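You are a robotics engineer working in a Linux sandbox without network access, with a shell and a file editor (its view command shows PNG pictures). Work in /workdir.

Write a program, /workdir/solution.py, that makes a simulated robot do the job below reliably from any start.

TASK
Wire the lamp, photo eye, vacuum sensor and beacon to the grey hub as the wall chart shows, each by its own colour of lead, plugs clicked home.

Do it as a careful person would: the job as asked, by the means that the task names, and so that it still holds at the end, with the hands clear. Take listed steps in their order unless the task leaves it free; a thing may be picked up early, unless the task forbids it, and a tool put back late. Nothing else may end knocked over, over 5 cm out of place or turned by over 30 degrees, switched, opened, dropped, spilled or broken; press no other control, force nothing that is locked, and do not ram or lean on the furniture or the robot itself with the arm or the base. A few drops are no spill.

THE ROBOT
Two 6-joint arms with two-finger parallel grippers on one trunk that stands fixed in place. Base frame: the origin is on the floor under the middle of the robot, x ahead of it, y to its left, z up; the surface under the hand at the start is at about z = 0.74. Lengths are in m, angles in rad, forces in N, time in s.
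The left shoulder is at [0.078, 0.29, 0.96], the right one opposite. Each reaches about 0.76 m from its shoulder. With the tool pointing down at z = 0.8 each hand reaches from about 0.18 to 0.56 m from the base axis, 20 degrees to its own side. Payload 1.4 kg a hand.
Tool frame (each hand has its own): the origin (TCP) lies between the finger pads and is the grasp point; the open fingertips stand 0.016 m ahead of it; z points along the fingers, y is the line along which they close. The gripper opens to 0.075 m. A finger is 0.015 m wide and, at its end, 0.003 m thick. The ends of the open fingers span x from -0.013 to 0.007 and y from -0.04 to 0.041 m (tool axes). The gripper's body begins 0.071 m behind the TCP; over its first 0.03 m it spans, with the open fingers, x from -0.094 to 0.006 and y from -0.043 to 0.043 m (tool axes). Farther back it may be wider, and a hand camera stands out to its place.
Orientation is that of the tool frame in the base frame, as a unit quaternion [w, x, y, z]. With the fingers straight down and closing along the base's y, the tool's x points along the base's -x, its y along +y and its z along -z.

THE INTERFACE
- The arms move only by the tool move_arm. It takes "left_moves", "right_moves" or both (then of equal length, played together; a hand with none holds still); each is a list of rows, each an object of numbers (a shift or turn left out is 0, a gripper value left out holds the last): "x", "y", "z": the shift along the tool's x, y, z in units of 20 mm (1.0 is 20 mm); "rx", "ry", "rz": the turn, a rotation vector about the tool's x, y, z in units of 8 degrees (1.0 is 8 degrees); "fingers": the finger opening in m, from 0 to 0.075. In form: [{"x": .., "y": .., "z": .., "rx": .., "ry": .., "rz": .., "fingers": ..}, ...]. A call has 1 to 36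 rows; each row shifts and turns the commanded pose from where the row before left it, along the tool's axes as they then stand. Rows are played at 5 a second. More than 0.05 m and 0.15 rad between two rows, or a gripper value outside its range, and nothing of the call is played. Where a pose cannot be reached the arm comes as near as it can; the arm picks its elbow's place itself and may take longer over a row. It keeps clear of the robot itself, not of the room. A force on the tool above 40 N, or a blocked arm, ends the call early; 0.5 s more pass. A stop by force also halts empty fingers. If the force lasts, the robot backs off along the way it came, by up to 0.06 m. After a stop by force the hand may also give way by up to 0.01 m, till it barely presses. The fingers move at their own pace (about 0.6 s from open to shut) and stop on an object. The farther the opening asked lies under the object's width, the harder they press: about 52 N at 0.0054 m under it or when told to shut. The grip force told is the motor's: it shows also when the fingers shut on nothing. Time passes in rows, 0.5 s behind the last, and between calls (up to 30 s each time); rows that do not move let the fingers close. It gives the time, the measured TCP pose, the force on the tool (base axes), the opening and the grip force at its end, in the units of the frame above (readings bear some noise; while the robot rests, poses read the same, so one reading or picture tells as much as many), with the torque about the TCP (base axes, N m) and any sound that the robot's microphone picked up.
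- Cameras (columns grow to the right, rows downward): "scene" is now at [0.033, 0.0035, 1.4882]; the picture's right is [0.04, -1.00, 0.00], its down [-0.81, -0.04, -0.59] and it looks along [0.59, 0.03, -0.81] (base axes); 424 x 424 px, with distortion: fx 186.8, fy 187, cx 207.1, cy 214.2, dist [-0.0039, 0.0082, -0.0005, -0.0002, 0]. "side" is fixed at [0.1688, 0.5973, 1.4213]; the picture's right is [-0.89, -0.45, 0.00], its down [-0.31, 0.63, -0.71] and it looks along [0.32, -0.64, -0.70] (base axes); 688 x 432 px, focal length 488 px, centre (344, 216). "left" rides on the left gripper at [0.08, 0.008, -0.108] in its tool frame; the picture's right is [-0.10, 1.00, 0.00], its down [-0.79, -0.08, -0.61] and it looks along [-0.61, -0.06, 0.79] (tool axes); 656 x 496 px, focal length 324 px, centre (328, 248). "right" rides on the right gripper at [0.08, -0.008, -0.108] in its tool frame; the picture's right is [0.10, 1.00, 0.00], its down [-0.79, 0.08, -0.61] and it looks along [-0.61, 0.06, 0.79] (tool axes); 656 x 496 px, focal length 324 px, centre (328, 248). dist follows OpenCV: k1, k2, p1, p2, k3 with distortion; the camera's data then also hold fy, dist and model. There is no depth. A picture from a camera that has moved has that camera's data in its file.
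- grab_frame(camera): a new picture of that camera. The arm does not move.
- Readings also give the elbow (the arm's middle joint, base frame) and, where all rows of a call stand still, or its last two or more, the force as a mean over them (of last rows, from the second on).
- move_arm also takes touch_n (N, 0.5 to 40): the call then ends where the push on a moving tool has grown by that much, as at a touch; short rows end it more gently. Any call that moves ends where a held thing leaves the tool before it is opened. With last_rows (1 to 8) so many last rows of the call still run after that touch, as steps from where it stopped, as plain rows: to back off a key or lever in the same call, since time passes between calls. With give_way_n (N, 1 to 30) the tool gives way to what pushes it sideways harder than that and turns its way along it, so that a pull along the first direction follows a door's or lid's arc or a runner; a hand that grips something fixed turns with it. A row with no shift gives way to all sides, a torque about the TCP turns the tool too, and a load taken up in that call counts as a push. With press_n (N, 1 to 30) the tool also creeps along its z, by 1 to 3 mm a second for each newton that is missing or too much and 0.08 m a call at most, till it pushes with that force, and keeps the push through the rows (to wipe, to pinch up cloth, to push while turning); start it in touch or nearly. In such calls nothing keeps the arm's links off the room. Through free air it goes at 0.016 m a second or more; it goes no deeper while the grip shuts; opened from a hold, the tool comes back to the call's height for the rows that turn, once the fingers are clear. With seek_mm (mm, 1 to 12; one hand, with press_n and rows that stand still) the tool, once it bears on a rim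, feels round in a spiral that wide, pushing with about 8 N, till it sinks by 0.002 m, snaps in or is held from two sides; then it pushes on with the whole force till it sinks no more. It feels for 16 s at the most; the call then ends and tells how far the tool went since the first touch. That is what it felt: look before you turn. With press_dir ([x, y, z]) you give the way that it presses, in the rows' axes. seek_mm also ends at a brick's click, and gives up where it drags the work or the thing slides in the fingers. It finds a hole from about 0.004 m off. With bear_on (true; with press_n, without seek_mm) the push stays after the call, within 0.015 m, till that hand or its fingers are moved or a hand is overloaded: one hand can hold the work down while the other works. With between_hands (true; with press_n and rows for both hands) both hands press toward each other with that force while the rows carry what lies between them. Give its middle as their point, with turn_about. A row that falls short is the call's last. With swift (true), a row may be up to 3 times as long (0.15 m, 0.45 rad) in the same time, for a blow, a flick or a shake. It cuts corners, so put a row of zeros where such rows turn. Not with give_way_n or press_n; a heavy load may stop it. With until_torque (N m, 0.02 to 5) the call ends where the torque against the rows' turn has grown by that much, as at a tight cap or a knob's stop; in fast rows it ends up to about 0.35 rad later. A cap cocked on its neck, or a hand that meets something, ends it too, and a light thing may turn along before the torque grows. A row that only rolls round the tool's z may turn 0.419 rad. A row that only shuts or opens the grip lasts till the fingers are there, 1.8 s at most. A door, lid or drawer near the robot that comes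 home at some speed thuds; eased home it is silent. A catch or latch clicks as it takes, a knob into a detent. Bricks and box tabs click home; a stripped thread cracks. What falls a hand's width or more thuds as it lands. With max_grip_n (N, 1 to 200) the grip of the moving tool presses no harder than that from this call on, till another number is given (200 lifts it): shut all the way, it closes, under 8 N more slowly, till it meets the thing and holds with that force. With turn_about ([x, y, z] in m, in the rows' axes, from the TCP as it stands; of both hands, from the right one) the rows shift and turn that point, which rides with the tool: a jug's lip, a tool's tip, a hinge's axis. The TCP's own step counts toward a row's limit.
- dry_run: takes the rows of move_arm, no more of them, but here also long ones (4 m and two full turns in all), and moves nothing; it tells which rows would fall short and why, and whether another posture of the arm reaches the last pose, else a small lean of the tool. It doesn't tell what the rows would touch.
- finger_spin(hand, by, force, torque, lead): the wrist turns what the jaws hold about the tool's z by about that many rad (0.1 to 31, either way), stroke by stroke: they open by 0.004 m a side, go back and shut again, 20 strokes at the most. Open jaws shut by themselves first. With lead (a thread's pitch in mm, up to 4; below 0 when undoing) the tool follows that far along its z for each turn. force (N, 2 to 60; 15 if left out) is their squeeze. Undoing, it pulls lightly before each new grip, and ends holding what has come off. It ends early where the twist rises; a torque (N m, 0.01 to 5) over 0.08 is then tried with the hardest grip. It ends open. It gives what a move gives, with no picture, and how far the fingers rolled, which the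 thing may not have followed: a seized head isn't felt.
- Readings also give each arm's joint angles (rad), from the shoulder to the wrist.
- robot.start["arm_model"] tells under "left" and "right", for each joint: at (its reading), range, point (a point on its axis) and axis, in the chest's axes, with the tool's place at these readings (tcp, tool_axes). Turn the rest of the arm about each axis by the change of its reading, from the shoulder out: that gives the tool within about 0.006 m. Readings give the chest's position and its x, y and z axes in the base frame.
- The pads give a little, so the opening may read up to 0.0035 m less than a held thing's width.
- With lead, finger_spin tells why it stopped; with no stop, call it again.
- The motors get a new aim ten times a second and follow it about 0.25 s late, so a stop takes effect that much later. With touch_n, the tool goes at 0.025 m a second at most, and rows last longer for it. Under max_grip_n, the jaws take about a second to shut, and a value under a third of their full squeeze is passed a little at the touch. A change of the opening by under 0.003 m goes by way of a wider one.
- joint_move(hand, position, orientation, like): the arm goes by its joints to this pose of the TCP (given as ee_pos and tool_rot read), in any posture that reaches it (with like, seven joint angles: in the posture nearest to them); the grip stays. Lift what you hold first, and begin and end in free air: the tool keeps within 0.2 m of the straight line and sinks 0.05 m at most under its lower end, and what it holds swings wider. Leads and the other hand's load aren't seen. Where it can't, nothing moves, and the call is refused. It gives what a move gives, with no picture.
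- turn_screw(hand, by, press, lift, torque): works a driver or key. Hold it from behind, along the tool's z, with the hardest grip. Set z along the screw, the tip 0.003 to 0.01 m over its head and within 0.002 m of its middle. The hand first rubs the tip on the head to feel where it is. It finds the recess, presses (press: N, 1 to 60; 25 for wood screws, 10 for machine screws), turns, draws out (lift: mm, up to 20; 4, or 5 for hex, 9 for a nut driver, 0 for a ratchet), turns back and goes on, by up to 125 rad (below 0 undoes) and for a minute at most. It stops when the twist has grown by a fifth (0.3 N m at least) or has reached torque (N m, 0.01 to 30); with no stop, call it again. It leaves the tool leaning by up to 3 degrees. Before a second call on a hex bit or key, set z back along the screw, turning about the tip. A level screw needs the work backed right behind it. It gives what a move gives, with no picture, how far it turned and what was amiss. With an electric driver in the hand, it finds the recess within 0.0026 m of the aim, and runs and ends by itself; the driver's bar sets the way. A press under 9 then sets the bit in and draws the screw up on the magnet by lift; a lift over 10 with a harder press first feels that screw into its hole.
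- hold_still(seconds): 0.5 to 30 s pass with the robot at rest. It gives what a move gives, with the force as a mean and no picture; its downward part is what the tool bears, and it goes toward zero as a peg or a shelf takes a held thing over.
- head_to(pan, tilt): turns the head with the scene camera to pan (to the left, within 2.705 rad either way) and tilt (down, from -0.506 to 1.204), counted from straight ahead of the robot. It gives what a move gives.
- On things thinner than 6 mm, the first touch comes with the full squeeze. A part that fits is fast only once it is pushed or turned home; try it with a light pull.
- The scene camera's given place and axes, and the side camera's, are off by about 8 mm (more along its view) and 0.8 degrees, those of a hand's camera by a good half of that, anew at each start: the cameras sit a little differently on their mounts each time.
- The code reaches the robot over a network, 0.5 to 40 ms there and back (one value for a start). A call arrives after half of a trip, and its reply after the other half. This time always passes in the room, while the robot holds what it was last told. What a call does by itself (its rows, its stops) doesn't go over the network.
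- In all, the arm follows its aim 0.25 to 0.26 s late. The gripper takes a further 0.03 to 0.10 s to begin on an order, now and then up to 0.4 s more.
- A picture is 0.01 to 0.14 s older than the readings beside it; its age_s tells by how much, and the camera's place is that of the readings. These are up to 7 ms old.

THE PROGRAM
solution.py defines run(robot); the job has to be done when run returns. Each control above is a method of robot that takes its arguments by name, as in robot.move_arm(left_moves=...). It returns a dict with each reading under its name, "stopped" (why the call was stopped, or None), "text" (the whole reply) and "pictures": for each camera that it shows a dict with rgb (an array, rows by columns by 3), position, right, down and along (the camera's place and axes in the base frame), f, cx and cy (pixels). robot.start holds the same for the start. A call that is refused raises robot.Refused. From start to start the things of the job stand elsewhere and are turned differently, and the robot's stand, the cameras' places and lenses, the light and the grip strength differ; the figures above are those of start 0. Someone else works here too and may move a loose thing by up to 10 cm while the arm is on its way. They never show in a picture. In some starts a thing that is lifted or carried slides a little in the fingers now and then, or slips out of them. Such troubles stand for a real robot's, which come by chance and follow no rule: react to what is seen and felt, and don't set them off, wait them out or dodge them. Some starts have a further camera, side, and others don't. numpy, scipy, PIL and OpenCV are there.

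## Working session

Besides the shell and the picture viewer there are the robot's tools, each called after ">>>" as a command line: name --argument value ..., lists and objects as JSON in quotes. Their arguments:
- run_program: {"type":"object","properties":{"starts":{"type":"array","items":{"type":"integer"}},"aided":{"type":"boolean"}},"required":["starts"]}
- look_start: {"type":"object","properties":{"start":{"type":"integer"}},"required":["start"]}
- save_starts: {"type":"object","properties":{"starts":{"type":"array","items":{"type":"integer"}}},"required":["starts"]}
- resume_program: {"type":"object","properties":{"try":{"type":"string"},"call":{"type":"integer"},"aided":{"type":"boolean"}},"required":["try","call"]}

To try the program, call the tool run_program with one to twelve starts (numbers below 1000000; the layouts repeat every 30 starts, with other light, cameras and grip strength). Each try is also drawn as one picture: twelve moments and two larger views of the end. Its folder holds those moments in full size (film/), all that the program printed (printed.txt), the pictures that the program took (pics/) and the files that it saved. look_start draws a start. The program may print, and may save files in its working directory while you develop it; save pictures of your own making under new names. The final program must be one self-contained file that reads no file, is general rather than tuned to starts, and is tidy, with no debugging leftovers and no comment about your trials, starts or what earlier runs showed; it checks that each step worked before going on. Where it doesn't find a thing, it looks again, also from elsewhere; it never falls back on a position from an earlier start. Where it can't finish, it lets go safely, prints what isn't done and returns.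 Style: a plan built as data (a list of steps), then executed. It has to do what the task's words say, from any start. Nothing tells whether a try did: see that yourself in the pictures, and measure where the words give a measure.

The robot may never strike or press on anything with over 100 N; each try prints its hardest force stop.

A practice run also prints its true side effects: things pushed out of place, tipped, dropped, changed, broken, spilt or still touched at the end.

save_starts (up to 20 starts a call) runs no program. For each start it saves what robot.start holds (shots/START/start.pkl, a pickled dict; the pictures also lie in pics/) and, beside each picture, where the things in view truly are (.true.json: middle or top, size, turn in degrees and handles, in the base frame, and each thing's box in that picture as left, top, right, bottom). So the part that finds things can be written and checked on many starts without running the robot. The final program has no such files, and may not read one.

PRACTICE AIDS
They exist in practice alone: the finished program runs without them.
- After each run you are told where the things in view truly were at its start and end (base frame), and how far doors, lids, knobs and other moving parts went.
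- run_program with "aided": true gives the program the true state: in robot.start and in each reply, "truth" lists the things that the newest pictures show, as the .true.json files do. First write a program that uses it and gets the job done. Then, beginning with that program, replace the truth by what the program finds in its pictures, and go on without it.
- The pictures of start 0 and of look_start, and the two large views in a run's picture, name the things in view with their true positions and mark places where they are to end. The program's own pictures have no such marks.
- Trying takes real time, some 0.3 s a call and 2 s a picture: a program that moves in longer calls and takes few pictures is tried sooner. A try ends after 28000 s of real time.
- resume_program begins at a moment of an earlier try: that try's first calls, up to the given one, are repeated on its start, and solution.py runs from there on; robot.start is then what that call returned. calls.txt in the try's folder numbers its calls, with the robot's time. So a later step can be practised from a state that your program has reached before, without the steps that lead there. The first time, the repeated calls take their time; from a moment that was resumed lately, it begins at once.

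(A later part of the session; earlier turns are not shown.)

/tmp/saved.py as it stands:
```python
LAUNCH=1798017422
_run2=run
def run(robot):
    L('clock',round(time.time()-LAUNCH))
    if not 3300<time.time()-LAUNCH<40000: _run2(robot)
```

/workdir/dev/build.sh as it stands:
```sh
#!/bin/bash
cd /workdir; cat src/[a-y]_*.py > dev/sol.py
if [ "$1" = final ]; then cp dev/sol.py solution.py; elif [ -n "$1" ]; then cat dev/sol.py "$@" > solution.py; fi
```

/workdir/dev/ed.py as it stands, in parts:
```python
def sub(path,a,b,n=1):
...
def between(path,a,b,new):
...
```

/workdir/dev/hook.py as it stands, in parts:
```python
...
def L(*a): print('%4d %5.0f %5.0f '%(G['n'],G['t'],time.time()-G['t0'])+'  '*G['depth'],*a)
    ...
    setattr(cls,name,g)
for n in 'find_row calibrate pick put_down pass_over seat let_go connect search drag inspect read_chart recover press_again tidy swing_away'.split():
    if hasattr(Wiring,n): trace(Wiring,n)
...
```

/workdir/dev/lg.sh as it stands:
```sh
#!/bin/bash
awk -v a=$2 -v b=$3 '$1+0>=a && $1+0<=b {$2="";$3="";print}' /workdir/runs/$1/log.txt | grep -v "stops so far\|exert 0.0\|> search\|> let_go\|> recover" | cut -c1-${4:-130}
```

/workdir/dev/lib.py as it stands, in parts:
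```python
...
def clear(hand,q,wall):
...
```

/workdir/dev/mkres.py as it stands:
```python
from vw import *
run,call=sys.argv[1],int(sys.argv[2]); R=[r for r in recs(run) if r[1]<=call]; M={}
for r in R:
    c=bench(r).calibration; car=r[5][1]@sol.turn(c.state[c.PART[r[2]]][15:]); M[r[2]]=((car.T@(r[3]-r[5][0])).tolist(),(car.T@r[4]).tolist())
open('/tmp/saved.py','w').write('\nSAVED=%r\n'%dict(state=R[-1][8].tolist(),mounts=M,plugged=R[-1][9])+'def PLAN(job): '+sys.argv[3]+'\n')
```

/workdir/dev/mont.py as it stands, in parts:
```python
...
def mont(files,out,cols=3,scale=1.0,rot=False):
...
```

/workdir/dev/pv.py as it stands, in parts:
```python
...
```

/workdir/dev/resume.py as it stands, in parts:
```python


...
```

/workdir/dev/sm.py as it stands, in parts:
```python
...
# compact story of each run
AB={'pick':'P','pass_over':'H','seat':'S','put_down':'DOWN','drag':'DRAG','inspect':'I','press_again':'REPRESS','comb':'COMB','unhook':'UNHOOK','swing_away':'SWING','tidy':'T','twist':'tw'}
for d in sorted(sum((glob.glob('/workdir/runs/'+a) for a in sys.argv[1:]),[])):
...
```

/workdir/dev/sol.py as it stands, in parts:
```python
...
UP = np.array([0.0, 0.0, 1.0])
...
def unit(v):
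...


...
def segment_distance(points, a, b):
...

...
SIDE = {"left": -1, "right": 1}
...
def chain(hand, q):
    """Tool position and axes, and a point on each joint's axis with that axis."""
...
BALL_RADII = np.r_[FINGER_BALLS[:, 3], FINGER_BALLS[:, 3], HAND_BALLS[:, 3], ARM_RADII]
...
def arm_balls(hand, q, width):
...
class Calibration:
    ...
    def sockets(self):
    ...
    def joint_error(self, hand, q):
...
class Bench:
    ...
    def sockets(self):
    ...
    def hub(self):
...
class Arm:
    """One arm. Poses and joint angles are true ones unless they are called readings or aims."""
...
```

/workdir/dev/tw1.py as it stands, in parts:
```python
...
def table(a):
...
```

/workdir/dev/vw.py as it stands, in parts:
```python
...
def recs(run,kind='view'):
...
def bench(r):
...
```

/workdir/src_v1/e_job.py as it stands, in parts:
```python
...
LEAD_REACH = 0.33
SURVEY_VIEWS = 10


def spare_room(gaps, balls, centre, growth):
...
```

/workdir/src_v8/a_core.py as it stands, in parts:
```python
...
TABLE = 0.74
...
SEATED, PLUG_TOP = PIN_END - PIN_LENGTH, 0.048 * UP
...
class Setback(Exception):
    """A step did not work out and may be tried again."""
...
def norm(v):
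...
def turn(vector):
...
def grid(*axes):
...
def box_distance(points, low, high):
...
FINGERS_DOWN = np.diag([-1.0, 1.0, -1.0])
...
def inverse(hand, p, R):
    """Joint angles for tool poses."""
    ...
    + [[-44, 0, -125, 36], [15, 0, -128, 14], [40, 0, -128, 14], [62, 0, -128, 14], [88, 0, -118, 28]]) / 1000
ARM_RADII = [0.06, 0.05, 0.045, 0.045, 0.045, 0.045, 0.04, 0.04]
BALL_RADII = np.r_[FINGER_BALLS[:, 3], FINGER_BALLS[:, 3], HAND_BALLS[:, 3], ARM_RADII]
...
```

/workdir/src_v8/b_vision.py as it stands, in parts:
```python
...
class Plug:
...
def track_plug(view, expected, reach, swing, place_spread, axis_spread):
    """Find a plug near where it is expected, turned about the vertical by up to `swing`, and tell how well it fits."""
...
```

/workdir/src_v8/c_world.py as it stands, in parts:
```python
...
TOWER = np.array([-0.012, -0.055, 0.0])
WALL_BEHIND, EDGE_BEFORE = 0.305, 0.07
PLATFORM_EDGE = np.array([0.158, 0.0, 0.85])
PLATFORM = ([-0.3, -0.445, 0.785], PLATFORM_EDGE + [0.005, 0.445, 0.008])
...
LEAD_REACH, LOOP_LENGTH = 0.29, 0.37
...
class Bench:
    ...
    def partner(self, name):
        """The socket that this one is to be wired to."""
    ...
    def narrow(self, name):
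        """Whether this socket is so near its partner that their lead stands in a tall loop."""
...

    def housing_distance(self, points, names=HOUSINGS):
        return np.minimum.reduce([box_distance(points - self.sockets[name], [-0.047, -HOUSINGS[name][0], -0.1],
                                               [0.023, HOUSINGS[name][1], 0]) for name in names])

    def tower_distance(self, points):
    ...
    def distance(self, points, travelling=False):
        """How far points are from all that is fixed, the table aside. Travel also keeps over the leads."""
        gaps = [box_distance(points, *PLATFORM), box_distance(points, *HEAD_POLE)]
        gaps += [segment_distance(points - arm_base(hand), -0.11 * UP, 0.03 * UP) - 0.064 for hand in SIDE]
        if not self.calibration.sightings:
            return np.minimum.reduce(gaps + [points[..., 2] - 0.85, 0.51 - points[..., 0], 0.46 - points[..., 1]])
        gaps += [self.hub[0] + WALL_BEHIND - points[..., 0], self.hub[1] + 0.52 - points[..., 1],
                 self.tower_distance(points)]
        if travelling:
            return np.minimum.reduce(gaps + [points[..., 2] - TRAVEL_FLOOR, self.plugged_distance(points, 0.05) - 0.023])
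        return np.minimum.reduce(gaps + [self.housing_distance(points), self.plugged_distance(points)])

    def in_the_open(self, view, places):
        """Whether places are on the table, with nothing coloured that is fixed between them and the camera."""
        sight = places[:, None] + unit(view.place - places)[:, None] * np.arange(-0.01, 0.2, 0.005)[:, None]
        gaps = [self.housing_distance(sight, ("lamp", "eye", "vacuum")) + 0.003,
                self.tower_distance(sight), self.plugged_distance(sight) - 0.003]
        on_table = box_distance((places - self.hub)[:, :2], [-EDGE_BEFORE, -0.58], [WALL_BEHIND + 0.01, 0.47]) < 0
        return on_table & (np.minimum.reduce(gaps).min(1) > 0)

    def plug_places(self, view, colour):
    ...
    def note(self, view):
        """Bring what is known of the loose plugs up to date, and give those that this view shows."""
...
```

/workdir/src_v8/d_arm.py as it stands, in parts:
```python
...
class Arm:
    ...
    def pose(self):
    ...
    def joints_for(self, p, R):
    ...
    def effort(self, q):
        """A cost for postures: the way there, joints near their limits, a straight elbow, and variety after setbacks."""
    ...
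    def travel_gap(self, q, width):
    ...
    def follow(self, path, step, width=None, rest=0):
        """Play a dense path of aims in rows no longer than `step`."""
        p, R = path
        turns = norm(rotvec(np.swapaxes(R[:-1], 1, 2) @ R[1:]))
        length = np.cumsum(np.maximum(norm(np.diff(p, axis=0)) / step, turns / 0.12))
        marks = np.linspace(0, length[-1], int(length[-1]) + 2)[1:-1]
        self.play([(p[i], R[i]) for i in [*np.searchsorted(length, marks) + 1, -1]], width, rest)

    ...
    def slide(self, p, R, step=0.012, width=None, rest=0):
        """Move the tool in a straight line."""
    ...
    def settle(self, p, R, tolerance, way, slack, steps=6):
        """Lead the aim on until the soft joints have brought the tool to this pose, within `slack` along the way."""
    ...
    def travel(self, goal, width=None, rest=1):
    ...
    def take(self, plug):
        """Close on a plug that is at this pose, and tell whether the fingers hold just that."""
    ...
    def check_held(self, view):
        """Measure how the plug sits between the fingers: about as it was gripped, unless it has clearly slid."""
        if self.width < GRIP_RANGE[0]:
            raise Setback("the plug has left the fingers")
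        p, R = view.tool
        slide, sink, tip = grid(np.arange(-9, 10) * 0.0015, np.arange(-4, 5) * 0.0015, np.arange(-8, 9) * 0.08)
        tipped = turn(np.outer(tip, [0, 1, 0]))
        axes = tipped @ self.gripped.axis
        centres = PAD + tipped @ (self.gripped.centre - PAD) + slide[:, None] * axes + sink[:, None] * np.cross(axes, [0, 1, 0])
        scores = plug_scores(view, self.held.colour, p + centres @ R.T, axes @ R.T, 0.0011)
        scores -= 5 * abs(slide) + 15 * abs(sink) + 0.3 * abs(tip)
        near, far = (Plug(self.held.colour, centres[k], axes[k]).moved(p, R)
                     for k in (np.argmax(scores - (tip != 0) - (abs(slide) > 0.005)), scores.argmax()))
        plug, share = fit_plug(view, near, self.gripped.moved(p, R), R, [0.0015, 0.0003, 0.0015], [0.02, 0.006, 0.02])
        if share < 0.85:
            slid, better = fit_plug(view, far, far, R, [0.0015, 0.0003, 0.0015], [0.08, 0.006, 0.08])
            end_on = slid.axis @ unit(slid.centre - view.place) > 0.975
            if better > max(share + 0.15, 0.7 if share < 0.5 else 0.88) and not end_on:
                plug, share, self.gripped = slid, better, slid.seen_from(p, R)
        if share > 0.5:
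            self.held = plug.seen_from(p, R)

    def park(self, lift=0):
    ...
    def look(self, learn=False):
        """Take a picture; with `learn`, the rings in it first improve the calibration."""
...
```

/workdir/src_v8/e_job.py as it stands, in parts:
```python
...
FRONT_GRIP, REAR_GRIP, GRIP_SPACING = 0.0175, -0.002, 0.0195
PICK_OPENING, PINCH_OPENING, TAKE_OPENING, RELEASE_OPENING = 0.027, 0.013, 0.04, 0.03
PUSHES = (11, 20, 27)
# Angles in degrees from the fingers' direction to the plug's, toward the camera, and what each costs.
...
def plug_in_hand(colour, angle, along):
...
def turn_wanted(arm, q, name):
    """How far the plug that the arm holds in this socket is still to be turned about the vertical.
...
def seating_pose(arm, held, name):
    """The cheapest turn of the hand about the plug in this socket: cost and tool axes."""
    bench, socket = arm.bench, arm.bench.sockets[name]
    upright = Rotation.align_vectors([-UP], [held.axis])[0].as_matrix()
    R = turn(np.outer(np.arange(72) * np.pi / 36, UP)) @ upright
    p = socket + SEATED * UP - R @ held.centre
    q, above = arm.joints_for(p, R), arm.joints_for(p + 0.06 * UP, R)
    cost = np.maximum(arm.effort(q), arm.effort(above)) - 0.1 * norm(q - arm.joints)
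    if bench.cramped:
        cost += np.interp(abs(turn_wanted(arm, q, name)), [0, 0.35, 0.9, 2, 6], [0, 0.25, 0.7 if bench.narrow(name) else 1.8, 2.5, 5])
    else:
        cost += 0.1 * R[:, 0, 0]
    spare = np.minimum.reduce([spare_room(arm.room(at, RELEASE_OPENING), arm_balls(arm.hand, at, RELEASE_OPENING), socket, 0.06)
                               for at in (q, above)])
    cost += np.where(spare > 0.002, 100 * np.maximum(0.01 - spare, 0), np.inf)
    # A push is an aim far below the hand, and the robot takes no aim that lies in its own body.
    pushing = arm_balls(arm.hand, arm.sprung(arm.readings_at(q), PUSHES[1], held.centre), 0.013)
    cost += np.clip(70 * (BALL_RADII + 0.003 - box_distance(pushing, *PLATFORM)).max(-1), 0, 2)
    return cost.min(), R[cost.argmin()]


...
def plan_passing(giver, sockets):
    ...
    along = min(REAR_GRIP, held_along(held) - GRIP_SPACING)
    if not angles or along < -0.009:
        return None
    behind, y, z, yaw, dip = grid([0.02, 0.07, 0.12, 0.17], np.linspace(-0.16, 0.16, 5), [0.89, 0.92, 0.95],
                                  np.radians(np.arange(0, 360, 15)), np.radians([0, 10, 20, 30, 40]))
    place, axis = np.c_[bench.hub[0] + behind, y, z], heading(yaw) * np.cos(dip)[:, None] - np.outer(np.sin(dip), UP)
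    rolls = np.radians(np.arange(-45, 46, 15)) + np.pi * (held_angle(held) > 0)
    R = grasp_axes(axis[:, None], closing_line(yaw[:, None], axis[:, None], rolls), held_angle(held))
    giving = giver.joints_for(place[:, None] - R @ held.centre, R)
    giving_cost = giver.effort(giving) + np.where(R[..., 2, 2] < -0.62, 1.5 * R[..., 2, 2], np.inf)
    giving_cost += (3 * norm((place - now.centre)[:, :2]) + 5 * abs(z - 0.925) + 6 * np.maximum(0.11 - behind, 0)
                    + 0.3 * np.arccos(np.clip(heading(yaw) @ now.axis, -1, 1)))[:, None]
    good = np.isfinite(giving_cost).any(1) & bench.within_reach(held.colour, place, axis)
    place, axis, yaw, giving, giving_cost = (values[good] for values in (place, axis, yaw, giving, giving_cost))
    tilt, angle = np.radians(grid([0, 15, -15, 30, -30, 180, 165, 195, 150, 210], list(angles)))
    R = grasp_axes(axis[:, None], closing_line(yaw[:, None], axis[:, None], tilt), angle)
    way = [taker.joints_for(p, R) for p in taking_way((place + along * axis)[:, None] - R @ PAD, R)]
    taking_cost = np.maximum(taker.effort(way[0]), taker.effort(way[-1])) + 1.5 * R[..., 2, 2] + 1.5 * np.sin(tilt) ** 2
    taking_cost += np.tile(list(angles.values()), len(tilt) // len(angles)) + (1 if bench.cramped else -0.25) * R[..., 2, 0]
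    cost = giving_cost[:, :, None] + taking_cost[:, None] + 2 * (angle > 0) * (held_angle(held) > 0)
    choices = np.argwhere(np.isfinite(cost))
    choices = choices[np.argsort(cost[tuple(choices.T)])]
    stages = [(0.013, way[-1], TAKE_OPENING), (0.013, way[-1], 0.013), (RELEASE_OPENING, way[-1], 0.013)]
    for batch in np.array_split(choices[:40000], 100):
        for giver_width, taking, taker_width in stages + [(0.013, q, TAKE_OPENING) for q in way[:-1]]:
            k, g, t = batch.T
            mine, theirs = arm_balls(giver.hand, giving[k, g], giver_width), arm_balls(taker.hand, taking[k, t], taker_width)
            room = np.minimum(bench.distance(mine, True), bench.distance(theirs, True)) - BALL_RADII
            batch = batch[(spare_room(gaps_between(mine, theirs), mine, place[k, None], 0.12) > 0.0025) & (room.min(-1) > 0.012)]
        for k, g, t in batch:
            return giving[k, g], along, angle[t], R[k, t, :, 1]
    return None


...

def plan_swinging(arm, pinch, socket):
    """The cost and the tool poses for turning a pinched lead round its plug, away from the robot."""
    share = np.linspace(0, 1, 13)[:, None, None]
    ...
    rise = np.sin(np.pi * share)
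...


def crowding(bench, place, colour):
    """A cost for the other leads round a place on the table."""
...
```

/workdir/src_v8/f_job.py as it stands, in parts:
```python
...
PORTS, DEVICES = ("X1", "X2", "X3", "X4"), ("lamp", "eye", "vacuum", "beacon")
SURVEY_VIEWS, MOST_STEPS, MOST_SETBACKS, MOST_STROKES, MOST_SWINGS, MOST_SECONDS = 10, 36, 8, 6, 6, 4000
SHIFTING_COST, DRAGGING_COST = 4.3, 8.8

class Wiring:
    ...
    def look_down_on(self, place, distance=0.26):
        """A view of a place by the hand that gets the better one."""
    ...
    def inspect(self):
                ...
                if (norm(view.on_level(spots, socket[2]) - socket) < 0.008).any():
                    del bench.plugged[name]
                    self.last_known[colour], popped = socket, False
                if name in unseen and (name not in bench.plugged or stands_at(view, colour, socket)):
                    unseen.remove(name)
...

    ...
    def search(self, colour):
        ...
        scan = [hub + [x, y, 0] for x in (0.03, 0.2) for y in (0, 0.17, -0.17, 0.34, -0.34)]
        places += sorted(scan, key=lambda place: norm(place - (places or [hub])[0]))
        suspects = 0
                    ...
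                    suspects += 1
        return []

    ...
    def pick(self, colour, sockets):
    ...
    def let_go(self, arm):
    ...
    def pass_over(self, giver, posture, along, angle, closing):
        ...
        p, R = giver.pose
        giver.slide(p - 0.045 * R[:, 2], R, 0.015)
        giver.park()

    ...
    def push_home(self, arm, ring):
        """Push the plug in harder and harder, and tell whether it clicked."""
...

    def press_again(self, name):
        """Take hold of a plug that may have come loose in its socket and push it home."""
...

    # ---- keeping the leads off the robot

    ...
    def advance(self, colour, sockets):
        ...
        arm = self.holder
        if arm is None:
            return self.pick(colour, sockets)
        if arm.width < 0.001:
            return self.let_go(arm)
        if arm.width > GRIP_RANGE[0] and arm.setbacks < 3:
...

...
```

View /tmp/m.png

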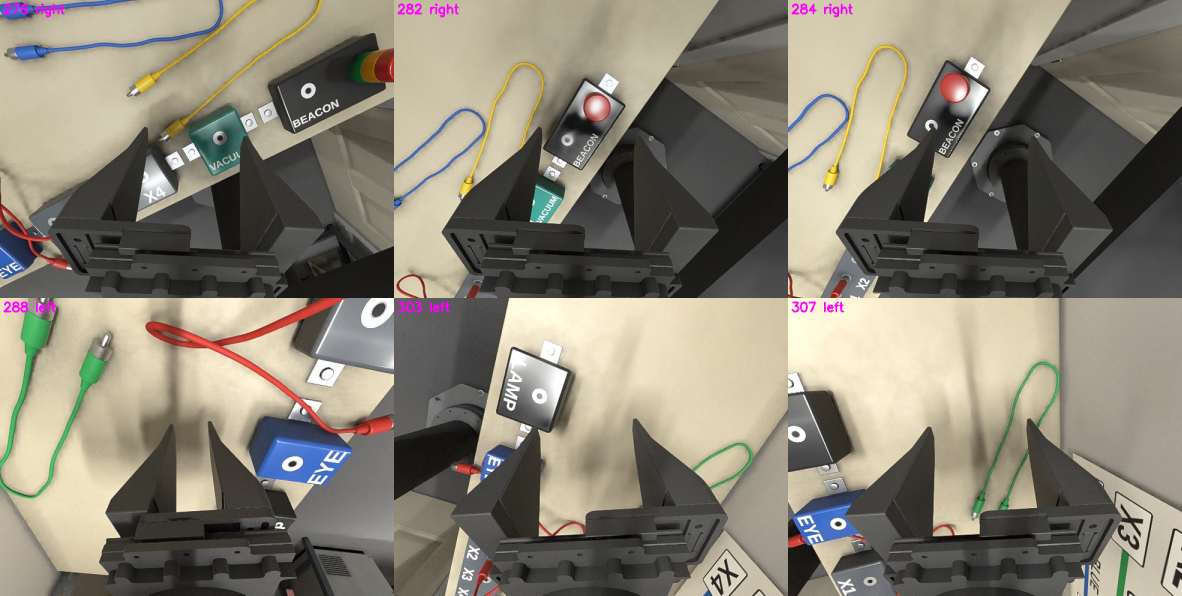

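```bash
cd /workdir; grep -l "leant" runs/0[34]*/log.txt | while read f; do echo $f; grep leant $f | cut -c1-120; done; awk '$1>=308 && $1<=315' runs/040_start40/wrench.txt | cut -c1-150; awk '$1>=198 && $1<=207' runs/040_start89/wrench.txt | cut -c1-150; dev/lg.sh 040_start89 190 212; tail -4 runs/040_start40/log.txt | cut -c1-200;  grep " cal " runs/040_start40/log.txt | tail -1 | cut -c1-200; cat dev/vw.py
```

```text
runs/037_start51/log.txt
 868  1225  2071        TEXT ['the right forearm leant on something, up to 11 N', 'stopped in row 4 (right hand): the fo
 871  1233  2080        TEXT ['the right forearm leant on something, up to 25 N', 'stopped in row 13 (right hand): the a
 883  1255  2110        TEXT ['the right forearm leant on something, up to 17 N', 'stopped in row 3 (right hand): the fo
 888  1268  2128      TEXT ['the right forearm leant on something, up to 21 N', 'stopped in row 19 (right hand): the arm
 890  1270  2130        TEXT ['the right forearm leant on something, up to 36 N']
 891  1271  2132        TEXT ['the right forearm leant on something, up to 36 N']
 894  1279  2141        TEXT ['the right forearm leant on something, up to 32 N', 'stopped in row 18 (right hand): the a
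 895  1280  2142        TEXT ['the right forearm leant on something, up to 4 N']
runs/040_start40/log.txt
 311   488   508        TEXT ['the right forearm leant on something, up to 11 N']
 313   490   511        TEXT ['the right forearm leant on something, up to 5 N']
 788  1079  1044        TEXT ['the right forearm leant on something, up to 11 N', 'stopped in row 3 (right hand): the ar
runs/040_start89/log.txt
 205   289   297      TEXT ['the right forearm leant on something, up to 7 N']
308 -1 1.026 0.883 0.0 1.054 1.117 1.941 -1.573 1.0282 0.8911 1.0575 1.1171 1.9467 -1.5804 -1.8 4.8 0.0 -0.03 -0.03 0.02 0.0745
310 -1 -0.119 -0.003 0.0 1.836 1.279 1.611 -0.115 -0.1252 -0.0125 1.8312 1.2823 1.6089 -0.1111 0.7 -0.4 -1.4 0.07 -0.04 -0.03 0.0745
311 1 -0.414 0.312 0.0 1.798 1.052 1.237 1.761 -0.4241 0.3276 1.8065 1.0453 1.2305 1.7611 -1.4 0.8 1.1 -0.01 0.03 0.02 0.0747
313 1 -0.117 0.789 0.0 1.192 1.236 1.267 0.995 -0.1126 0.7975 1.1857 1.2348 1.2722 0.9887 -4.8 0.9 -0.6 0.03 0.03 -0.04 0.0747
315 1 -0.258 0.703 0.0 1.433 1.178 1.243 1.372 -0.2632 0.6872 1.4467 1.1681 1.234 1.3778 2.1 -1.2 0.1 -0.02 0.03 0.04 0.0747
198 -1 0.963 0.084 0.0 2.3 -0.248 1.759 0.084 0.9598 0.0979 2.2837 -0.2602 1.7526 0.0756 -1.3 1.5 -0.4 0.01 0.03 0.05 0.0398
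200 -1 0.956 0.113 0.0 2.267 -0.248 1.754 0.079 0.9554 0.1253 2.2555 -0.2623 1.7509 0.0707 -1.8 2.6 -0.3 0.01 0.01 0.06 0.0398
201 -1 0.955 0.183 0.0 2.231 -0.283 1.752 0.07 0.9484 0.1938 2.2184 -0.2959 1.7462 0.065 -1.5 2.6 -1.2 -0.02 0.01 0.01 0.0398
202 -1 0.948 0.185 0.0 2.229 -0.283 1.747 0.07 0.9451 0.1937 2.2173 -0.2881 1.7435 0.0733 -1.7 1.0 0.7 0.0 -0.01 0.01 0.0398
203 -1 0.948 0.185 0.0 2.229 -0.283 1.745 0.07 0.9451 0.1937 2.2173 -0.2881 1.7435 0.0733 -1.32 1.79 -0.27 -0.02 0.03 -0.09 0.0128
204 1 0.236 0.585 0.0 1.635 1.11 0.794 0.948 0.2306 0.5719 1.6405 1.1071 0.7824 0.9533 1.22 0.4 -0.19 -0.05 0.0 0.01 0.0302
205 1 0.166 0.585 0.0 1.504 1.314 0.805 0.852 0.1564 0.5969 1.4877 1.3191 0.8154 0.8425 -3.8 1.7 -0.9 -0.01 0.03 0.0 0.0302
206 1 -0.147 0.014 0.0 1.805 1.293 1.536 -0.161 -0.1496 -0.0043 1.8228 1.2779 1.5464 -0.1628 0.9 1.2 0.8 0.05 0.03 -0.03 0.0302
207 -1 0.71 -0.003 0.0 2.11 1.084 1.56 1.763 0.704 -0.0116 2.1134 1.0884 1.5509 1.7654 1.0 -0.2 -0.3 0.0 -0.04 -0.05 0.0128
191   grip right w 13.2 F [-0.4 -0.5 4.2] at [ 0.272 -0.081 0.757] z [-0.16 -0.24 -0.96]
193   fit share 0.94 moved [-0.1 -0.2 1.1]
193   held right a -102.8 s 17.0 off -3.1 w 13.2
193   > pass_over right [0.193 0.568 1.656 1.142 0.808 0.93 ] -0.002 0.000 [0.707 0.707 0. ]
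195   fit share 1.00 moved [-0. -0.2 1. ]
195   held right a -103.2 s 17.1 off -3.1 w 13.2
199   fit share 0.97 moved [-1.5 2.8 -0.7]
203   grip left w 12.8 F [-1.3 1.8 -0.3] at [ 0.332 -0.069 0.919] z [ 0.62 -0.61 -0.5 ]
205   TEXT ['the right forearm leant on something, up to 7 N']
206   > seat left X1 .
210   fit share 0.94 moved [ 0.3 0.2 -1.3]
210   held left a -0.8 s -3.3 off -0.0 w 12.8
212   fit share 1.00 moved [ 0.3 0.2 -1.4]
212   held left a -0.8 s -3.3 off -0.0 w 12.8
 909  1242  1138  cal [ 3.2 -1.1 -0.  -4.6  0.3 -1.7] [ 0.1  -0.12  0.43  0.76  0.18] [ 0.3 -0.4  0.2] [-0.21 -0.48 -0.01] hub [0.4233 0.1396 0.7711] [5, 7, 6, 5, 4, 7, 6, 5, 4, 7, 5, 6, 6, 5, 3, 4, 4
 909  1242  1138  [[ -16.8  -10.3   -4.2   -1.4    1.4    4.2   10.7   17.2]
 [ 300.   185.2   75.1   25.   -25.   -75.1 -190.2 -308.2]
 [   8.6    8.2    0.1    0.    -0.    -0.1    3.8   -2.4]]
 909  1242  1138  cal [ 3.2 -1.1 -0.  -4.6  0.3 -1.7] [ 0.1  -0.12  0.43  0.76  0.18] [ 0.3 -0.4  0.2] [-0.21 -0.48 -0.01] hub [0.4233 0.1396 0.7711] [5, 7, 6, 5, 4, 7, 6, 5, 4, 7, 5, 6, 6, 5, 3, 4, 4
import sys,pickle,numpy as np
sys.path.insert(0,'/workdir/dev')
from pv import pic
import sol
def recs(run,kind='view'):
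    f=open(f'/workdir/runs/{run}/views.pkl','rb'); out=[]
    while True:
        try: r=pickle.load(f)
        except Exception: return out
        if r[0]==kind: out.append(r)
def view(run,r):
    v=sol.View(pic(run,r[1]),r[3],r[4]); v.hide_hand(*r[5],r[6]); return v
def bench(r):
    b=sol.Bench(); b.calibration.state=r[8]; b.calibration.sightings=[1]; b.plugged=r[9]; return b
```

```bash
cd /workdir/dev; cat > l1.py <<'E'
import sol,glob,re,numpy as np
from sol import *
np.set_printoptions(precision=3,suppress=True,linewidth=200)
def selfgap(h,q):
    b=arm_balls(h,q,0.04); n=len(b[...,0].T) if q.ndim==1 else b.shape[-2]
    hand=b[...,:-8,:]; fore=b[...,-8:-2,:]
    p,R,pts,ax=chain(h,q)
    d=segment_distance(hand,pts[...,2:3,:],pts[...,3:4,:])-BALL_RADII[:-8]
    return d.min(-1),d.argmin(-1)
for run,calls in (('040_start89',[204,205,206]),('040_start40',[300,311,313,315,787,788]),('037_start51',[866,868,871,883,890])):
    W=np.loadtxt(f'../runs/{run}/wrench.txt')
    for w in W:
        if w[0] in calls and w[1]==1:
            q=w[[2,3,5,6,7,8]]; p,R,pts,ax=chain('right',q); print(run,w[0],q,'self',*selfgap('right',q),'elbow',pts[2],'cuff',pts[3],'tcp',p)
al=[]
for f in glob.glob('../runs/0[34]*/wrench.txt'):
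    try: W=np.loadtxt(f)
    except: continue
    if W.ndim<2: continue
    for h,s in SIDE.items():
        w=W[W[:,1]==s]; g,k=selfgap(h,w[:,[2,3,5,6,7,8]]); al+=[(round(a,3),b,f.split('/')[2],h,c) for a,b,c in zip(g,k,w[:,0])]
al.sort(); print(len(al)); [print(*a) for a in al[:14]]
E
python3 l1.py; grep -h "^ *78[5-9]" ../runs/040_start40/log.txt | cut -c1-300; awk '$1>=296 && $1<=311 && $2==1' ../runs/040_start40/wrench.txt | cut -c1-60
```

```text
040_start89 204.0 [0.236 0.585 1.635 1.11  0.794 0.948] self 0.07130237898153777 39 elbow [ 0.221 -0.261  1.18 ] cuff [ 0.446 -0.207  1.08 ] tcp [ 0.358 -0.082  0.92 ]
040_start89 205.0 [0.166 0.585 1.504 1.314 0.805 0.852] self 0.07153062705152091 39 elbow [ 0.224 -0.273  1.18 ] cuff [ 0.463 -0.233  1.111] tcp [ 0.368 -0.107  0.953]
040_start89 206.0 [-0.147  0.014  1.805  1.293  1.536 -0.161] self 0.07928539936917445 39 elbow [ 0.083 -0.303  1.224] cuff [ 0.333 -0.34   1.222] tcp [ 0.297 -0.336  0.98 ]
040_start40 311.0 [-0.414  0.312  1.798  1.052  1.237  1.761] self 0.07776371638641599 39 elbow [ 0.153 -0.341  1.211] cuff [ 0.373 -0.438  1.137] tcp [ 0.415 -0.352  0.92 ]
040_start40 313.0 [-0.117  0.789  1.192  1.236  1.267  0.995] self 0.07803006319352138 39 elbow [ 0.266 -0.324  1.146] cuff [ 0.513 -0.353  1.103] tcp [ 0.482 -0.264  0.884]
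040_start40 315.0 [-0.258  0.703  1.433  1.178  1.243  1.372] self 0.07781730250498267 39 elbow [ 0.244 -0.349  1.161] cuff [ 0.476 -0.41   1.081] tcp [ 0.455 -0.306  0.868]
040_start40 788.0 [-0.358  0.675  1.487  1.23   1.098  1.251] self 0.07626645479872751 39 elbow [ 0.233 -0.365  1.166] cuff [ 0.455 -0.448  1.079] tcp [ 0.435 -0.319  0.886]
037_start51 866.0 [-0.447  0.564  1.538  0.929  1.087  1.737] self 0.07612316791926568 39 elbow [ 0.205 -0.37   1.183] cuff [ 0.423 -0.474  1.111] tcp [ 0.5   -0.382  0.912]
037_start51 868.0 [-0.564  0.599  1.466  0.956  1.101  1.616] self 0.07629963005204815 39 elbow [ 0.203 -0.39   1.178] cuff [ 0.409 -0.521  1.115] tcp [ 0.493 -0.438  0.914]
037_start51 871.0 [-0.581  0.569  1.335  1.335  1.288  0.735] self 0.07820278887174062 39 elbow [ 0.196 -0.389  1.182] cuff [ 0.406 -0.527  1.159] tcp [ 0.401 -0.434  0.938]
037_start51 883.0 [-0.803  0.22   2.065  0.948  1.281  1.354] self 0.07813439443050546 39 elbow [ 0.114 -0.356  1.218] cuff [ 0.27  -0.517  1.102] tcp [ 0.313 -0.434  0.883]
037_start51 890.0 [-0.756  0.382  1.815  1.323  1.368  0.768] self 0.0787282973958047 39 elbow [ 0.146 -0.381  1.205] cuff [ 0.316 -0.542  1.11 ] tcp [ 0.276 -0.416  0.907]
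16167
0.048 40 040_start88 right 329.0
0.048 40 040_start88 right 330.0
0.048 40 040_start88 right 331.0
0.048 40 040_start88 right 333.0
0.049 40 040_start88 right 334.0
0.049 40 040_start88 right 335.0
0.05 40 040_start88 left 88.0
0.05 40 040_start88 left 89.0
0.05 40 040_start88 left 90.0
0.05 40 040_start88 left 92.0
0.051 40 040_start88 left 93.0
0.051 40 040_start88 left 94.0
0.051 40 040_start88 left 95.0
0.051 40 040_start88 left 96.0
 785  1076  1043        seen 
 785  1076  1043    > recover
 785  1076  1043    > pick red {'lamp': 0.8}
 785  1076  1043      > search red
 787  1078  1044        seen 
 788  1079  1044        TEXT ['the right forearm leant on something, up to 11 N', 'stopped in row 3 (right hand): the arm was blocked; the commanded pose is now the measured one']
 789  1080  1044        anchor right lag 0.0 moved [0.  0.2 0.2] 
311 1 -0.414 0.312 0.0 1.798 1.052 1.237 1.761 -0.4241 0.327/workdir/dev/l1.py:17: UserWarning: loadtxt: input contained no data: "../runs/033_start59/wrench.txt"
  try: W=np.loadtxt(f)
```

```bash
cd /workdir/dev; cat > l1.py <<'E'
import sol,glob,re,numpy as np
from sol import *
from vw import recs,bench
np.set_printoptions(precision=3,suppress=True,linewidth=200)
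def fr(b,p):
    left=unit((b.sockets['lamp']-b.sockets['beacon'])*[1,1,0]); return (p-b.hub)@np.transpose([np.cross(left,UP),left])
def go(run):
    b=bench(recs(run)[-1]); W=np.loadtxt(f'../runs/{run}/wrench.txt'); out=[]
    for h,s in SIDE.items():
        w=W[W[:,1]==s]; q=w[:,[2,3,5,6,7,8]]; q=q+b.calibration.joint_error(h,q); p,R,pts,ax=chain(h,q)
        out+=[(int(c),h,fr(b,x[3]),qq[3]) for c,x,qq in zip(w[:,0],pts,q)]
    return b,out
for run,calls in (('040_start89',[204,205]),('040_start40',[311,313,315,788]),('037_start51',[866,868,871,883,888,890,894])):
    b,o=go(run); print(run,b.hub,b.sockets['lamp']-b.sockets['beacon'])
    for x in o:
        if x[0] in calls: print('  ',*x)
al=[]
for d in glob.glob('../runs/040*')+glob.glob('../runs/037*'):
    run=d.split('/')[-1]; b,o=go(run); al+=[(round(x[2][0],3),run,x[0],x[1],round(x[3],2)) for x in o]; print(run[4:],b.hub[:2],round(np.degrees(np.arctan2(*(b.sockets['lamp']-b.sockets['beacon'])[:2])),1),end='; ')
print()
al.sort(reverse=True); [print(*a) for a in al[:10]]
E
python3 l1.py
```

```text
040_start89 [0.222 0.01  0.771] [0.027 0.61  0.009]
   204 right [ 0.236 -0.223] 1.1486601439936253
   205 right [ 0.253 -0.248] 1.351392114829888
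040_start40 [0.423 0.14  0.771] [-0.034  0.608  0.011]
   311 right [-0.075 -0.556] 0.9721536657194686
   313 right [ 0.066 -0.472] 1.1550842325650736
   315 right [ 0.029 -0.529] 1.096237053284378
   788 right [ 0.008 -0.567] 1.1474020151478974
037_start51 [0.266 0.02  0.771] [-0.006  0.606  0.01 ]
   866 right [ 0.156 -0.496] 0.937509481886119
   868 right [ 0.141 -0.543] 0.9645780181918195
   871 right [ 0.138 -0.55 ] 1.3381838570044284
   883 right [ 0.001 -0.538] 0.951930363765839
   888 right [ 0.04  -0.551] 1.1706554447551731
   890 right [ 0.047 -0.563] 1.3204444936391961
   894 right [-0.002 -0.536] 1.0225042561495739
start89 [0.222 0.01 ] 2.5; start63 [0.277 0.064] 1.8; start88 [ 0.415 -0.052] 3.1; start151 [ 0.206 -0.027] 0.2; start42 [0.275 0.073] -0.2; start81 [0.266 0.02 ] -0.6; start107 [0.221 0.073] -0.4; start67 [0.27  0.013] 1.8; start101 [0.204 0.067] -0.2; start40 [0.423 0.14 ] -3.2; start36 [0.264 0.118] 0.5; start121 [ 0.206 -0.028] 0.2; start33 [0.277 0.064] 1.8; start49 [ 0.365 -0.037] 1.2; start77 [0.22  0.073] -0.5; start71 [0.205 0.067] -0.2; start37 [0.27  0.012] 1.8; start64 [ 0.32  -0.026] -0.3; start45 [0.321 0.072] -1.3; start32 [0.369 0.084] -2.4; start51 [0.266 0.02 ] -0.5; start91 [ 0.205 -0.028] 0.1; start56 [ 0.275 -0.036] 2.1; start53 [0.324 0.078] -2.3; 
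0.253 040_start89 205 right 1.35
0.24 040_start89 263 right 1.22
0.239 040_start121 192 right 1.29
0.238 040_start107 290 right 1.32
0.236 040_start89 204 right 1.15
0.236 040_start89 194 right 1.15
0.234 040_start151 557 left 1.28
0.233 040_start151 690 left 1.27
0.233 040_start151 556 left 1.27
0.233 037_start77 292 right 1.32
```

```bash
cd /workdir/dev; cat > e.py <<'E'
from ed import *
sub('src/a_core.py','ARM_RADII = [0.06, 0.05, 0.045, 0.045, 0.045, 0.045, 0.04, 0.04]','ARM_RADII = [0.06, 0.05, 0.045, 0.045, 0.045, 0.052, 0.04, 0.04]')
sub('src/c_world.py','WALL_BEHIND, EDGE_BEFORE = 0.305, 0.07\n','WALL_BEHIND, EDGE_BEFORE, WALL_RIGHT, SHELF_LEFT = 0.305, 0.07, 0.59, 0.52\n')
sub('src/c_world.py','''    def housing_distance(''','''    def from_hub(self, points):
        """How far points are behind the hub, and to its left along the row."""
        left = unit((self.sockets["lamp"] - self.sockets["beacon"]) * [1, 1, 0])
        return (points - self.hub) @ np.transpose([np.cross(left, UP), left])

    def housing_distance(''')
sub('src/c_world.py','''0.51 - points[..., 0], 0.46 - points[..., 1]])
        gaps += [self.hub[0] + WALL_BEHIND - points[..., 0], self.hub[1] + 0.52 - points[..., 1],
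                 self.tower_distance(points)]''','''0.51 - points[..., 0], 0.46 - abs(points[..., 1])])
        gaps += [-box_distance(self.from_hub(points), [-1, -WALL_RIGHT], [WALL_BEHIND, SHELF_LEFT]), self.tower_distance(points)]''')
sub('src/c_world.py','box_distance((places - self.hub)[:, :2], [-EDGE_BEFORE, -0.58], [WALL_BEHIND + 0.01, 0.47]) < 0','box_distance(self.from_hub(places), [-EDGE_BEFORE, -WALL_RIGHT], [WALL_BEHIND + 0.01, 0.47]) < 0')
sub('src/d_arm.py','''        length = np.cumsum(np.maximum(norm(np.diff(p, axis=0)) / step, turns / 0.12))
''','''        swings = abs(np.diff(inverse(self.hand, p, R), axis=0)).max(-1)
        length = np.cumsum(np.maximum.reduce([norm(np.diff(p, axis=0)) / step, turns / 0.12, swings / (4 * step + 0.03)]))
''')
sub('src/d_arm.py','''            if better > max(share + 0.15, 0.7 if share < 0.5 else 0.88) and not end_on:
''','''            needed = 0.5 if share < 0.28 else 1 if end_on else 0.7 if share < 0.5 else 0.88
            if better > max(share + 0.15, needed):
''')
sub('src/e_job.py','''        cost += np.interp(abs(turn_wanted(arm, q, name)), [0, 0.35, 0.9, 2, 6], [0, 0.25, 0.7 if bench.narrow(name) else 1.8, 2.5, 5])
''','''        awry = abs(turn_wanted(arm, q, name))
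        cost += np.interp(awry, [0, 0.35, 0.9, 2, 6], [0, 0.25, 0.7 if bench.narrow(name) else 1.8, 2.5, 5])
''')
sub('src/e_job.py','''    giving = giver.joints_for(place[:, None] - R @ held.centre, R)
''','''    giving, leaving = (giver.joints_for(place[:, None] - R @ (held.centre + back * UP), R) for back in (0, WITHDRAWAL))
''')
sub('src/e_job.py','''    place, axis, yaw, giving, giving_cost = (values[good] for values in (place, axis, yaw, giving, giving_cost))
''','''    place, axis, yaw, giving, leaving, giving_cost = (values[good] for values in (place, axis, yaw, giving, leaving, giving_cost))
''')
between('src/e_job.py','    stages = [(0.013','            room = np.min','''    stages = [(giving, SHUT, q, TAKE_OPENING) for q in way[::-1]]
    stages[1:1] = [(q, width, way[-1], SHUT) for q, width in ((giving, SHUT), (giving, RELEASE_OPENING), (leaving, RELEASE_OPENING))]
    for batch in np.array_split(choices[:40000], 100):
        for offering, giver_width, taking, taker_width in stages:
            k, g, t = batch.T
            mine, theirs = arm_balls(giver.hand, offering[k, g], giver_width), arm_balls(taker.hand, taking[k, t], taker_width)
''')
sub('src/e_job.py','PICK_OPENING, PINCH_OPENING, TAKE_OPENING, RELEASE_OPENING = 0.027, 0.013, 0.04, 0.03\n','PICK_OPENING, PINCH_OPENING, TAKE_OPENING, RELEASE_OPENING, SHUT = 0.027, 0.013, 0.04, 0.03, 0.013\nWITHDRAWAL = 0.045\n')
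sub('src/e_job.py','held.centre), 0.013)','held.centre), SHUT)')
sub('src/f_job.py','giver.slide(p - 0.045 * R[:, 2], R, 0.015)','giver.slide(p - WITHDRAWAL * R[:, 2], R, 0.015)')
sub('src/e_job.py','''def plan_swinging(''','''def plan_hanging(arm, socket):
    """An open place on the table, and the postures that hoist a lead by one plug and lower the other one there."""
    bench = arm.bench
    places = np.transpose(grid(bench.hub[0] + np.r_[0.1, 0.14], socket[1] + np.r_[-0.18, -0.12, 0.12, 0.18], [TABLE]))
    yaw, dip = grid(np.arange(-4, 5) * np.pi / 8, [-0.3, 0, 0.3])
    R = turn(np.outer(yaw, UP)) @ turn(np.outer(dip - np.pi / 2, [0, 1, 0])) @ FINGERS_DOWN
    hangers = np.array([0 * places + socket + 0.5 * UP, places + 0.55 * UP, places + 0.3 * UP])
    q = arm.joints_for(hangers[:, :, None] + 0.07 * R[:, :, 2], R)
    cost = np.where(arm.travel_gap(q, SHUT) > 0.02, arm.effort(q), np.inf).sum(0)
    cost += np.array([[crowding(bench, place, arm.held.colour) + 4 * abs(place[1])] for place in places])
    k, j = np.unravel_index(cost.argmin(), cost.shape)
    return places[k], q[:, k, j] if np.isfinite(cost[k, j]) else []


def plan_swinging(''')
between('src/f_job.py','    def press_again','    # ---- keeping the leads','''    def take_seated(self, name):
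        """Take hold of the plug in a socket, and tell with which arm."""
        bench = self.bench
        colour, socket = bench.plugged.pop(name), bench.sockets[name]
        held = plug_in_hand(colour, 0, REAR_GRIP)
        (cost, R), arm = min(((seating_pose(arm, held, name), arm) for arm in self.arms), key=lambda option: option[0][0])
        bench.plugged[name] = colour
        if not np.isfinite(cost):
            raise Setback(f"the plug in {name} is out of reach")
        plug = Plug(colour, socket + (SEATED + 0.002) * UP, -UP)
        p = plug.centre - R @ held.centre
        arm.other.park()
        arm.travel(arm.joints_for(p + 0.09 * UP, R), TAKE_OPENING, rest=0)
        arm.slide(p + 0.035 * UP, R, rest=1)
        found, share = track_plug(arm.look(learn=True), plug, 0.008, 0, [0.0015, 0.0015, 0.003], [0.01] * 3)
        plug = found if share > 0.6 else plug
        p = plug.centre - R @ held.centre
        arm.settle(p + 0.025 * UP, R, 0.002, UP, 0.006)
        arm.settle(p, R, 0.0013, UP, 0.002)
        if not arm.take(plug):
            raise Setback(f"the fingers did not close on the plug in {name} alone")
        return arm

    def press_again(self, name):
        """Push home a plug that may have come loose in its socket."""
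        self.bench.heard.discard("snap")
        arm = self.take_seated(name)
        if self.push_home(arm, self.bench.sockets[name]):
            self.doubted.clear()
        arm.held = None
        self.let_go(arm)

    def hang_out(self, name):
        """Unplug a lead whose other plug is not to be had, and lay it out afresh."""
        self.tried.clear()
        bench, arm = self.bench, self.take_seated(name)
        heard, (p, R) = set(bench.heard), arm.pose
        arm.slide(p + 0.07 * UP, R, 0.008, rest=1)
        if arm.pose[0][2] < p[2] + 0.04:
            raise Setback(f"the plug does not come out of {name}")
        bench.heard = heard
        self.last_known[bench.plugged.pop(name)], postures = plan_hanging(arm, bench.sockets[name])
        for posture in postures:
            arm.travel(posture, rest=6)

''')
sub('src/f_job.py','''        if arm is None:
            return self.pick(colour, sockets)
''','''        if arm is None:
            stuck = len(sockets) == 1 and (self.arms[0].setbacks == 4 or len(self.tried) > MOST_GRASPS)
            return self.hang_out(self.bench.partner(*sockets)) if stuck else self.pick(colour, sockets)
''')
sub('src/f_job.py','''SURVEY_VIEWS, MOST_STEPS, MOST_SETBACKS, MOST_STROKES, MOST_SWINGS, MOST_SECONDS = 10, 36, 8, 6, 6, 4000
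''','''SURVEY_VIEWS = 10
MOST_STEPS, MOST_SETBACKS, MOST_GRASPS, MOST_STROKES, MOST_SWINGS, MOST_SECONDS = 45, 8, 10, 6, 6, 4000
''')
between('src/f_job.py','        places += sorted(scan','        return []','''        scan = [place for place in scan if all(norm(place - self.bench.sockets[name]) < LOOP_LENGTH
                                               for name, lead in self.bench.plugged.items() if lead == colour)]
        places += sorted(scan, key=lambda place: norm(place - (places or [hub])[0]))
        suspects = 0
        while places:
            with suppress(Setback):
                view = self.look_down_on(places.pop(0))
                if plugs := [plug for plug in self.bench.note(view) if plug.colour == colour]:
                    return plugs
                if suspects < 3 and len(thick := self.bench.plug_places(view, colour)) > 2:
                    self.last_known[colour] = thick[norm(thick - np.median(thick, 0)).argmin()]
                    places.insert(0, self.last_known[colour] + [0.05 * suspects, 0, 0])
                    suspects += 1
''')
E
python3 e.py; cd ..; sed -i "s/press_again tidy swing_away'/press_again tidy swing_away hang_out'/" dev/hook.py; sed -i "s/'twist':'tw'/'twist':'tw','hang_out':'HANG'/" dev/sm.py; dev/build.sh; python3 dev/names.py; cd dev; python3 smoke.py 2>&1 | tail -5; cat smoke.py | head -60
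```

```text
1969 lines; longest 133
 4 red    p0 x 0.269 0l>lamp   a -1  97>  69 c 70 | 1r>X2     a -1 151> 270 c256 S 201| apex  -4 z  -2 near  -7 gap  51 n116 the plug has turned in the fingers; [6]
import sol
PH,AN=sol.Wiring.push_home,sol.Arm.anchor
from twin import *
import twin
Arm.anchor=AN; n=[0]
_r=Fake.reply
def reply(s): r=_r(s); r.update({h+'_joint angles':[0]*7 for h in SIDE}); return r
Fake.reply=reply; Fake.joint_move=lambda s,**k:s.reply()
def ph(j,a,r):
    PH(j,a,r); n[0]+=1
    return n[0]%3==0 and twin.push_home(j,a,r)
Wiring.push_home=ph
print(sim(4,'red',0).text,n)
```

```bash
cd /workdir/dev; awk 'length>130' sol.py | cut -c1-60; python3 mkres.py 040_start40 290 "job.attempt(job.hang_out,'X2'); job.execute([('connect','red','X2','lamp')]); job.stand_clear()"; cat >> /tmp/saved.py <<'E'
_tr=Arm.travel
def tr(a,*x,**k):
    _tr(a,*x,**k)
    if k.get('rest')==6: L('at',a.pose[0].round(3),a.pose[1][:,2].round(2)); a.robot.grab_frame(camera='scene')
Arm.travel=tr
E
cd ..; dev/build.sh dev/hook.py dev/resume.py /tmp/saved.py
```

```text
    stages[1:1] = [(q, width, way[-1], SHUT) for q, width in
```

>>> resume_program --try "040_start40" --call 290

```text
start 40: the program ran to its end; ended at 576 s after 82 calls; force stops 0; side effects: none; picture: runs/041_start40/film.png
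truly, at the start (base frame, m): yellow lead middle [0.517, -0.151, 0.742]; yellow plug middle [0.524, -0.016, 0.747], turned -163.0 degrees; yellow plug middle [0.483, -0.021, 0.747], turned -59.0 degrees; red lead middle [0.533, 0.307, 0.742]; red plug middle [0.524, 0.173, 0.747], turned 147.0 degrees; red plug middle [0.483, 0.182, 0.747], turned 5.0 degrees; green lead middle [0.68, 0.367, 0.742]; green plug middle [0.635, 0.24, 0.747], turned 144.0 degrees; green plug middle [0.598, 0.26, 0.747], turned -6.0 degrees; blue lead middle [0.59, -0.046, 0.742]; blue plug middle [0.66, 0.07, 0.747], turned -39.0 degrees; blue plug middle [0.621, 0.086, 0.747], turned 168.0 degrees
truly, at the end (base frame, m): yellow lead middle [0.508, -0.149, 0.743]; yellow plug middle [0.525, -0.015, 0.747], turned -77.0 degrees; yellow plug middle [0.452, -0.019, 0.747], turned -126.0 degrees; red lead middle [0.426, 0.282, 0.827]; red plug middle [0.424, 0.42, 0.796], turned -130.0 degrees; red plug middle [0.425, 0.145, 0.788], turned 146.0 degrees; green lead middle [0.68, 0.367, 0.742]; green plug middle [0.635, 0.24, 0.747], turned 144.0 degrees; green plug middle [0.598, 0.26, 0.747], turned -6.0 degrees; blue lead middle [0.596, -0.047, 0.743]; blue plug middle [0.66, 0.07, 0.747], turned -73.0 degrees; blue plug middle [0.622, 0.086, 0.747], turned -120.0 degrees
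```

```bash
cd /workdir; python3 dev/sm.py '041*'; dev/lg.sh 041_start40 0 60 | head -40
```

```text
041_start40 HANG <7 heard: pop> 
  13 red: SlX2.* Pr-105 H Sllam.* 
  END 82 calls 576s real 408s missing [('yellow', 'X1'), ('yellow', 'eye'), ('green', 'X3'), ('green', 'beacon'), ('blue', 'X4'), ('blue', 'vacuum')] 
0   > hang_out X2
3   fit share 0.97 moved [-1.5 -1.1 -0.3]
6   grip left w 12.9 F [-1.1 0.7 1.2] at [0.42 0.162 0.805] z [-0. 0. -1.]
7   TEXT ['heard: pop']
8   at [0.462 0.114 1.29 ] [ 0.68 -0.68 0.29]
10   at [ 0.562 -0.064 1.32 ] [ 0.66 -0.68 0.31]
12   at [ 0.568 -0.066 1.074] [ 0.67 -0.68 0.3 ]
13   > connect red X2 lamp
13   > seat left X2 .
17   fit share 0.88 moved [ 0.4 -0. -0.3]
17   held left a 0.1 s -3.2 off 0.4 w 12.9
19   fit share 0.88 moved [ 0. -0. 0.3]
19   held left a 0.1 s -2.5 off 0.1 w 12.9
24   exert -11.0 F [ 1.5 -1. 6.2] pin [-2.1 1.2 4.9] tilt 0.3
25   TEXT ['heard: snap']
25   exert -20.0 F [ 1.6 -1.1 14.8] pin [-2.1 1.1 -2. ] tilt 0.5
29   > pick red {'lamp': 0.8}
30   anchor left lag 1.7 moved [ 0.4 0.5 -0.7]
32   seen bb
35   seen yyb
37   seen
39   seen rgbb [ 0.576 -0.083 0.747] yaw -69
41   fit share 1.00 moved [-0.2 -0.3 -0.1]
41   grasp right cost 1.2 s 17.5 open 27 a -105 roll 16 [ 0.576 -0.084 0.747]
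44   fit share 1.00 moved [0.3 1.7 0.4]
50   grip right w 13.1 F [-2.3 -0.6 2.3] at [ 0.582 -0.1 0.759] z [ 0.16 0.34 -0.93]
52   fit share 1.00 moved [ 0.9 -0. -1.4]
52   held right a -105.8 s 16.9 off -3.8 w 13.1
52   > pass_over right [0.09 0.912 1.088 0.956 0.747 1.515] -0.003 0.000 [0.966 0.259 0. ]
54   fit share 1.00 moved [ 0.6 0.8 -1.4]
54   held right a -106.3 s 17.1 off -3.7 w 13.1
58   fit share 0.97 moved [-2.4 1.2 -0.9]
[   75.2 25.1 -25.1 -75.3 -190.6 -308.7]
[   -0.1 -0.1 0.1 0.1 4.3 -1.8]]
```

```bash
cd /workdir/dev; cat > e.py <<'E'
from ed import *
sub('src/e_job.py','"""An open place on the table, and the postures that hoist a lead by one plug and lower the other one there."""','"""The postures that hoist a lead by one plug and lower the other plug onto an open place of the table."""')
sub('src/e_job.py','return places[k], q[:, k, j] if','return q[:, k, j] if')
sub('src/f_job.py','''        self.last_known[bench.plugged.pop(name)], postures = plan_hanging(arm, bench.sockets[name])
        for posture in postures:
''','''        del bench.plugged[name]
        for posture in plan_hanging(arm, bench.sockets[name]):
''')
between('src/e_job.py','    stages = [(giving','    for batch in','''    stages = [(giving, SHUT, way[-1], SHUT), *((q, RELEASE_OPENING, way[-1], SHUT) for q in (giving, leaving)),
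              *((giving, SHUT, q, TAKE_OPENING) for q in way[::-1])]
''')
E
python3 e.py; cd ..; dev/batch.sh; cd dev; python3 smoke.py | tail -1; python3 - <<'E'
import glob,cv2
from mont import mont
mont([cv2.imread(f) for f in sorted(glob.glob('../runs/041_start40/pics/*scene.png'))[-3:]],'/tmp/m.png',3,1)
E
```

```text
1969 lines; longest 130
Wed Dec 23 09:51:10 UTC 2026
 4 red    p0 x 0.269 0l>lamp   a -1  97>  69 c 70 | 1r>X2     a -1 151> 270 c256 S 201| apex  -4 z  -2 near  -7 gap  51 n116 the plug has turned in the fingers; [6]
```

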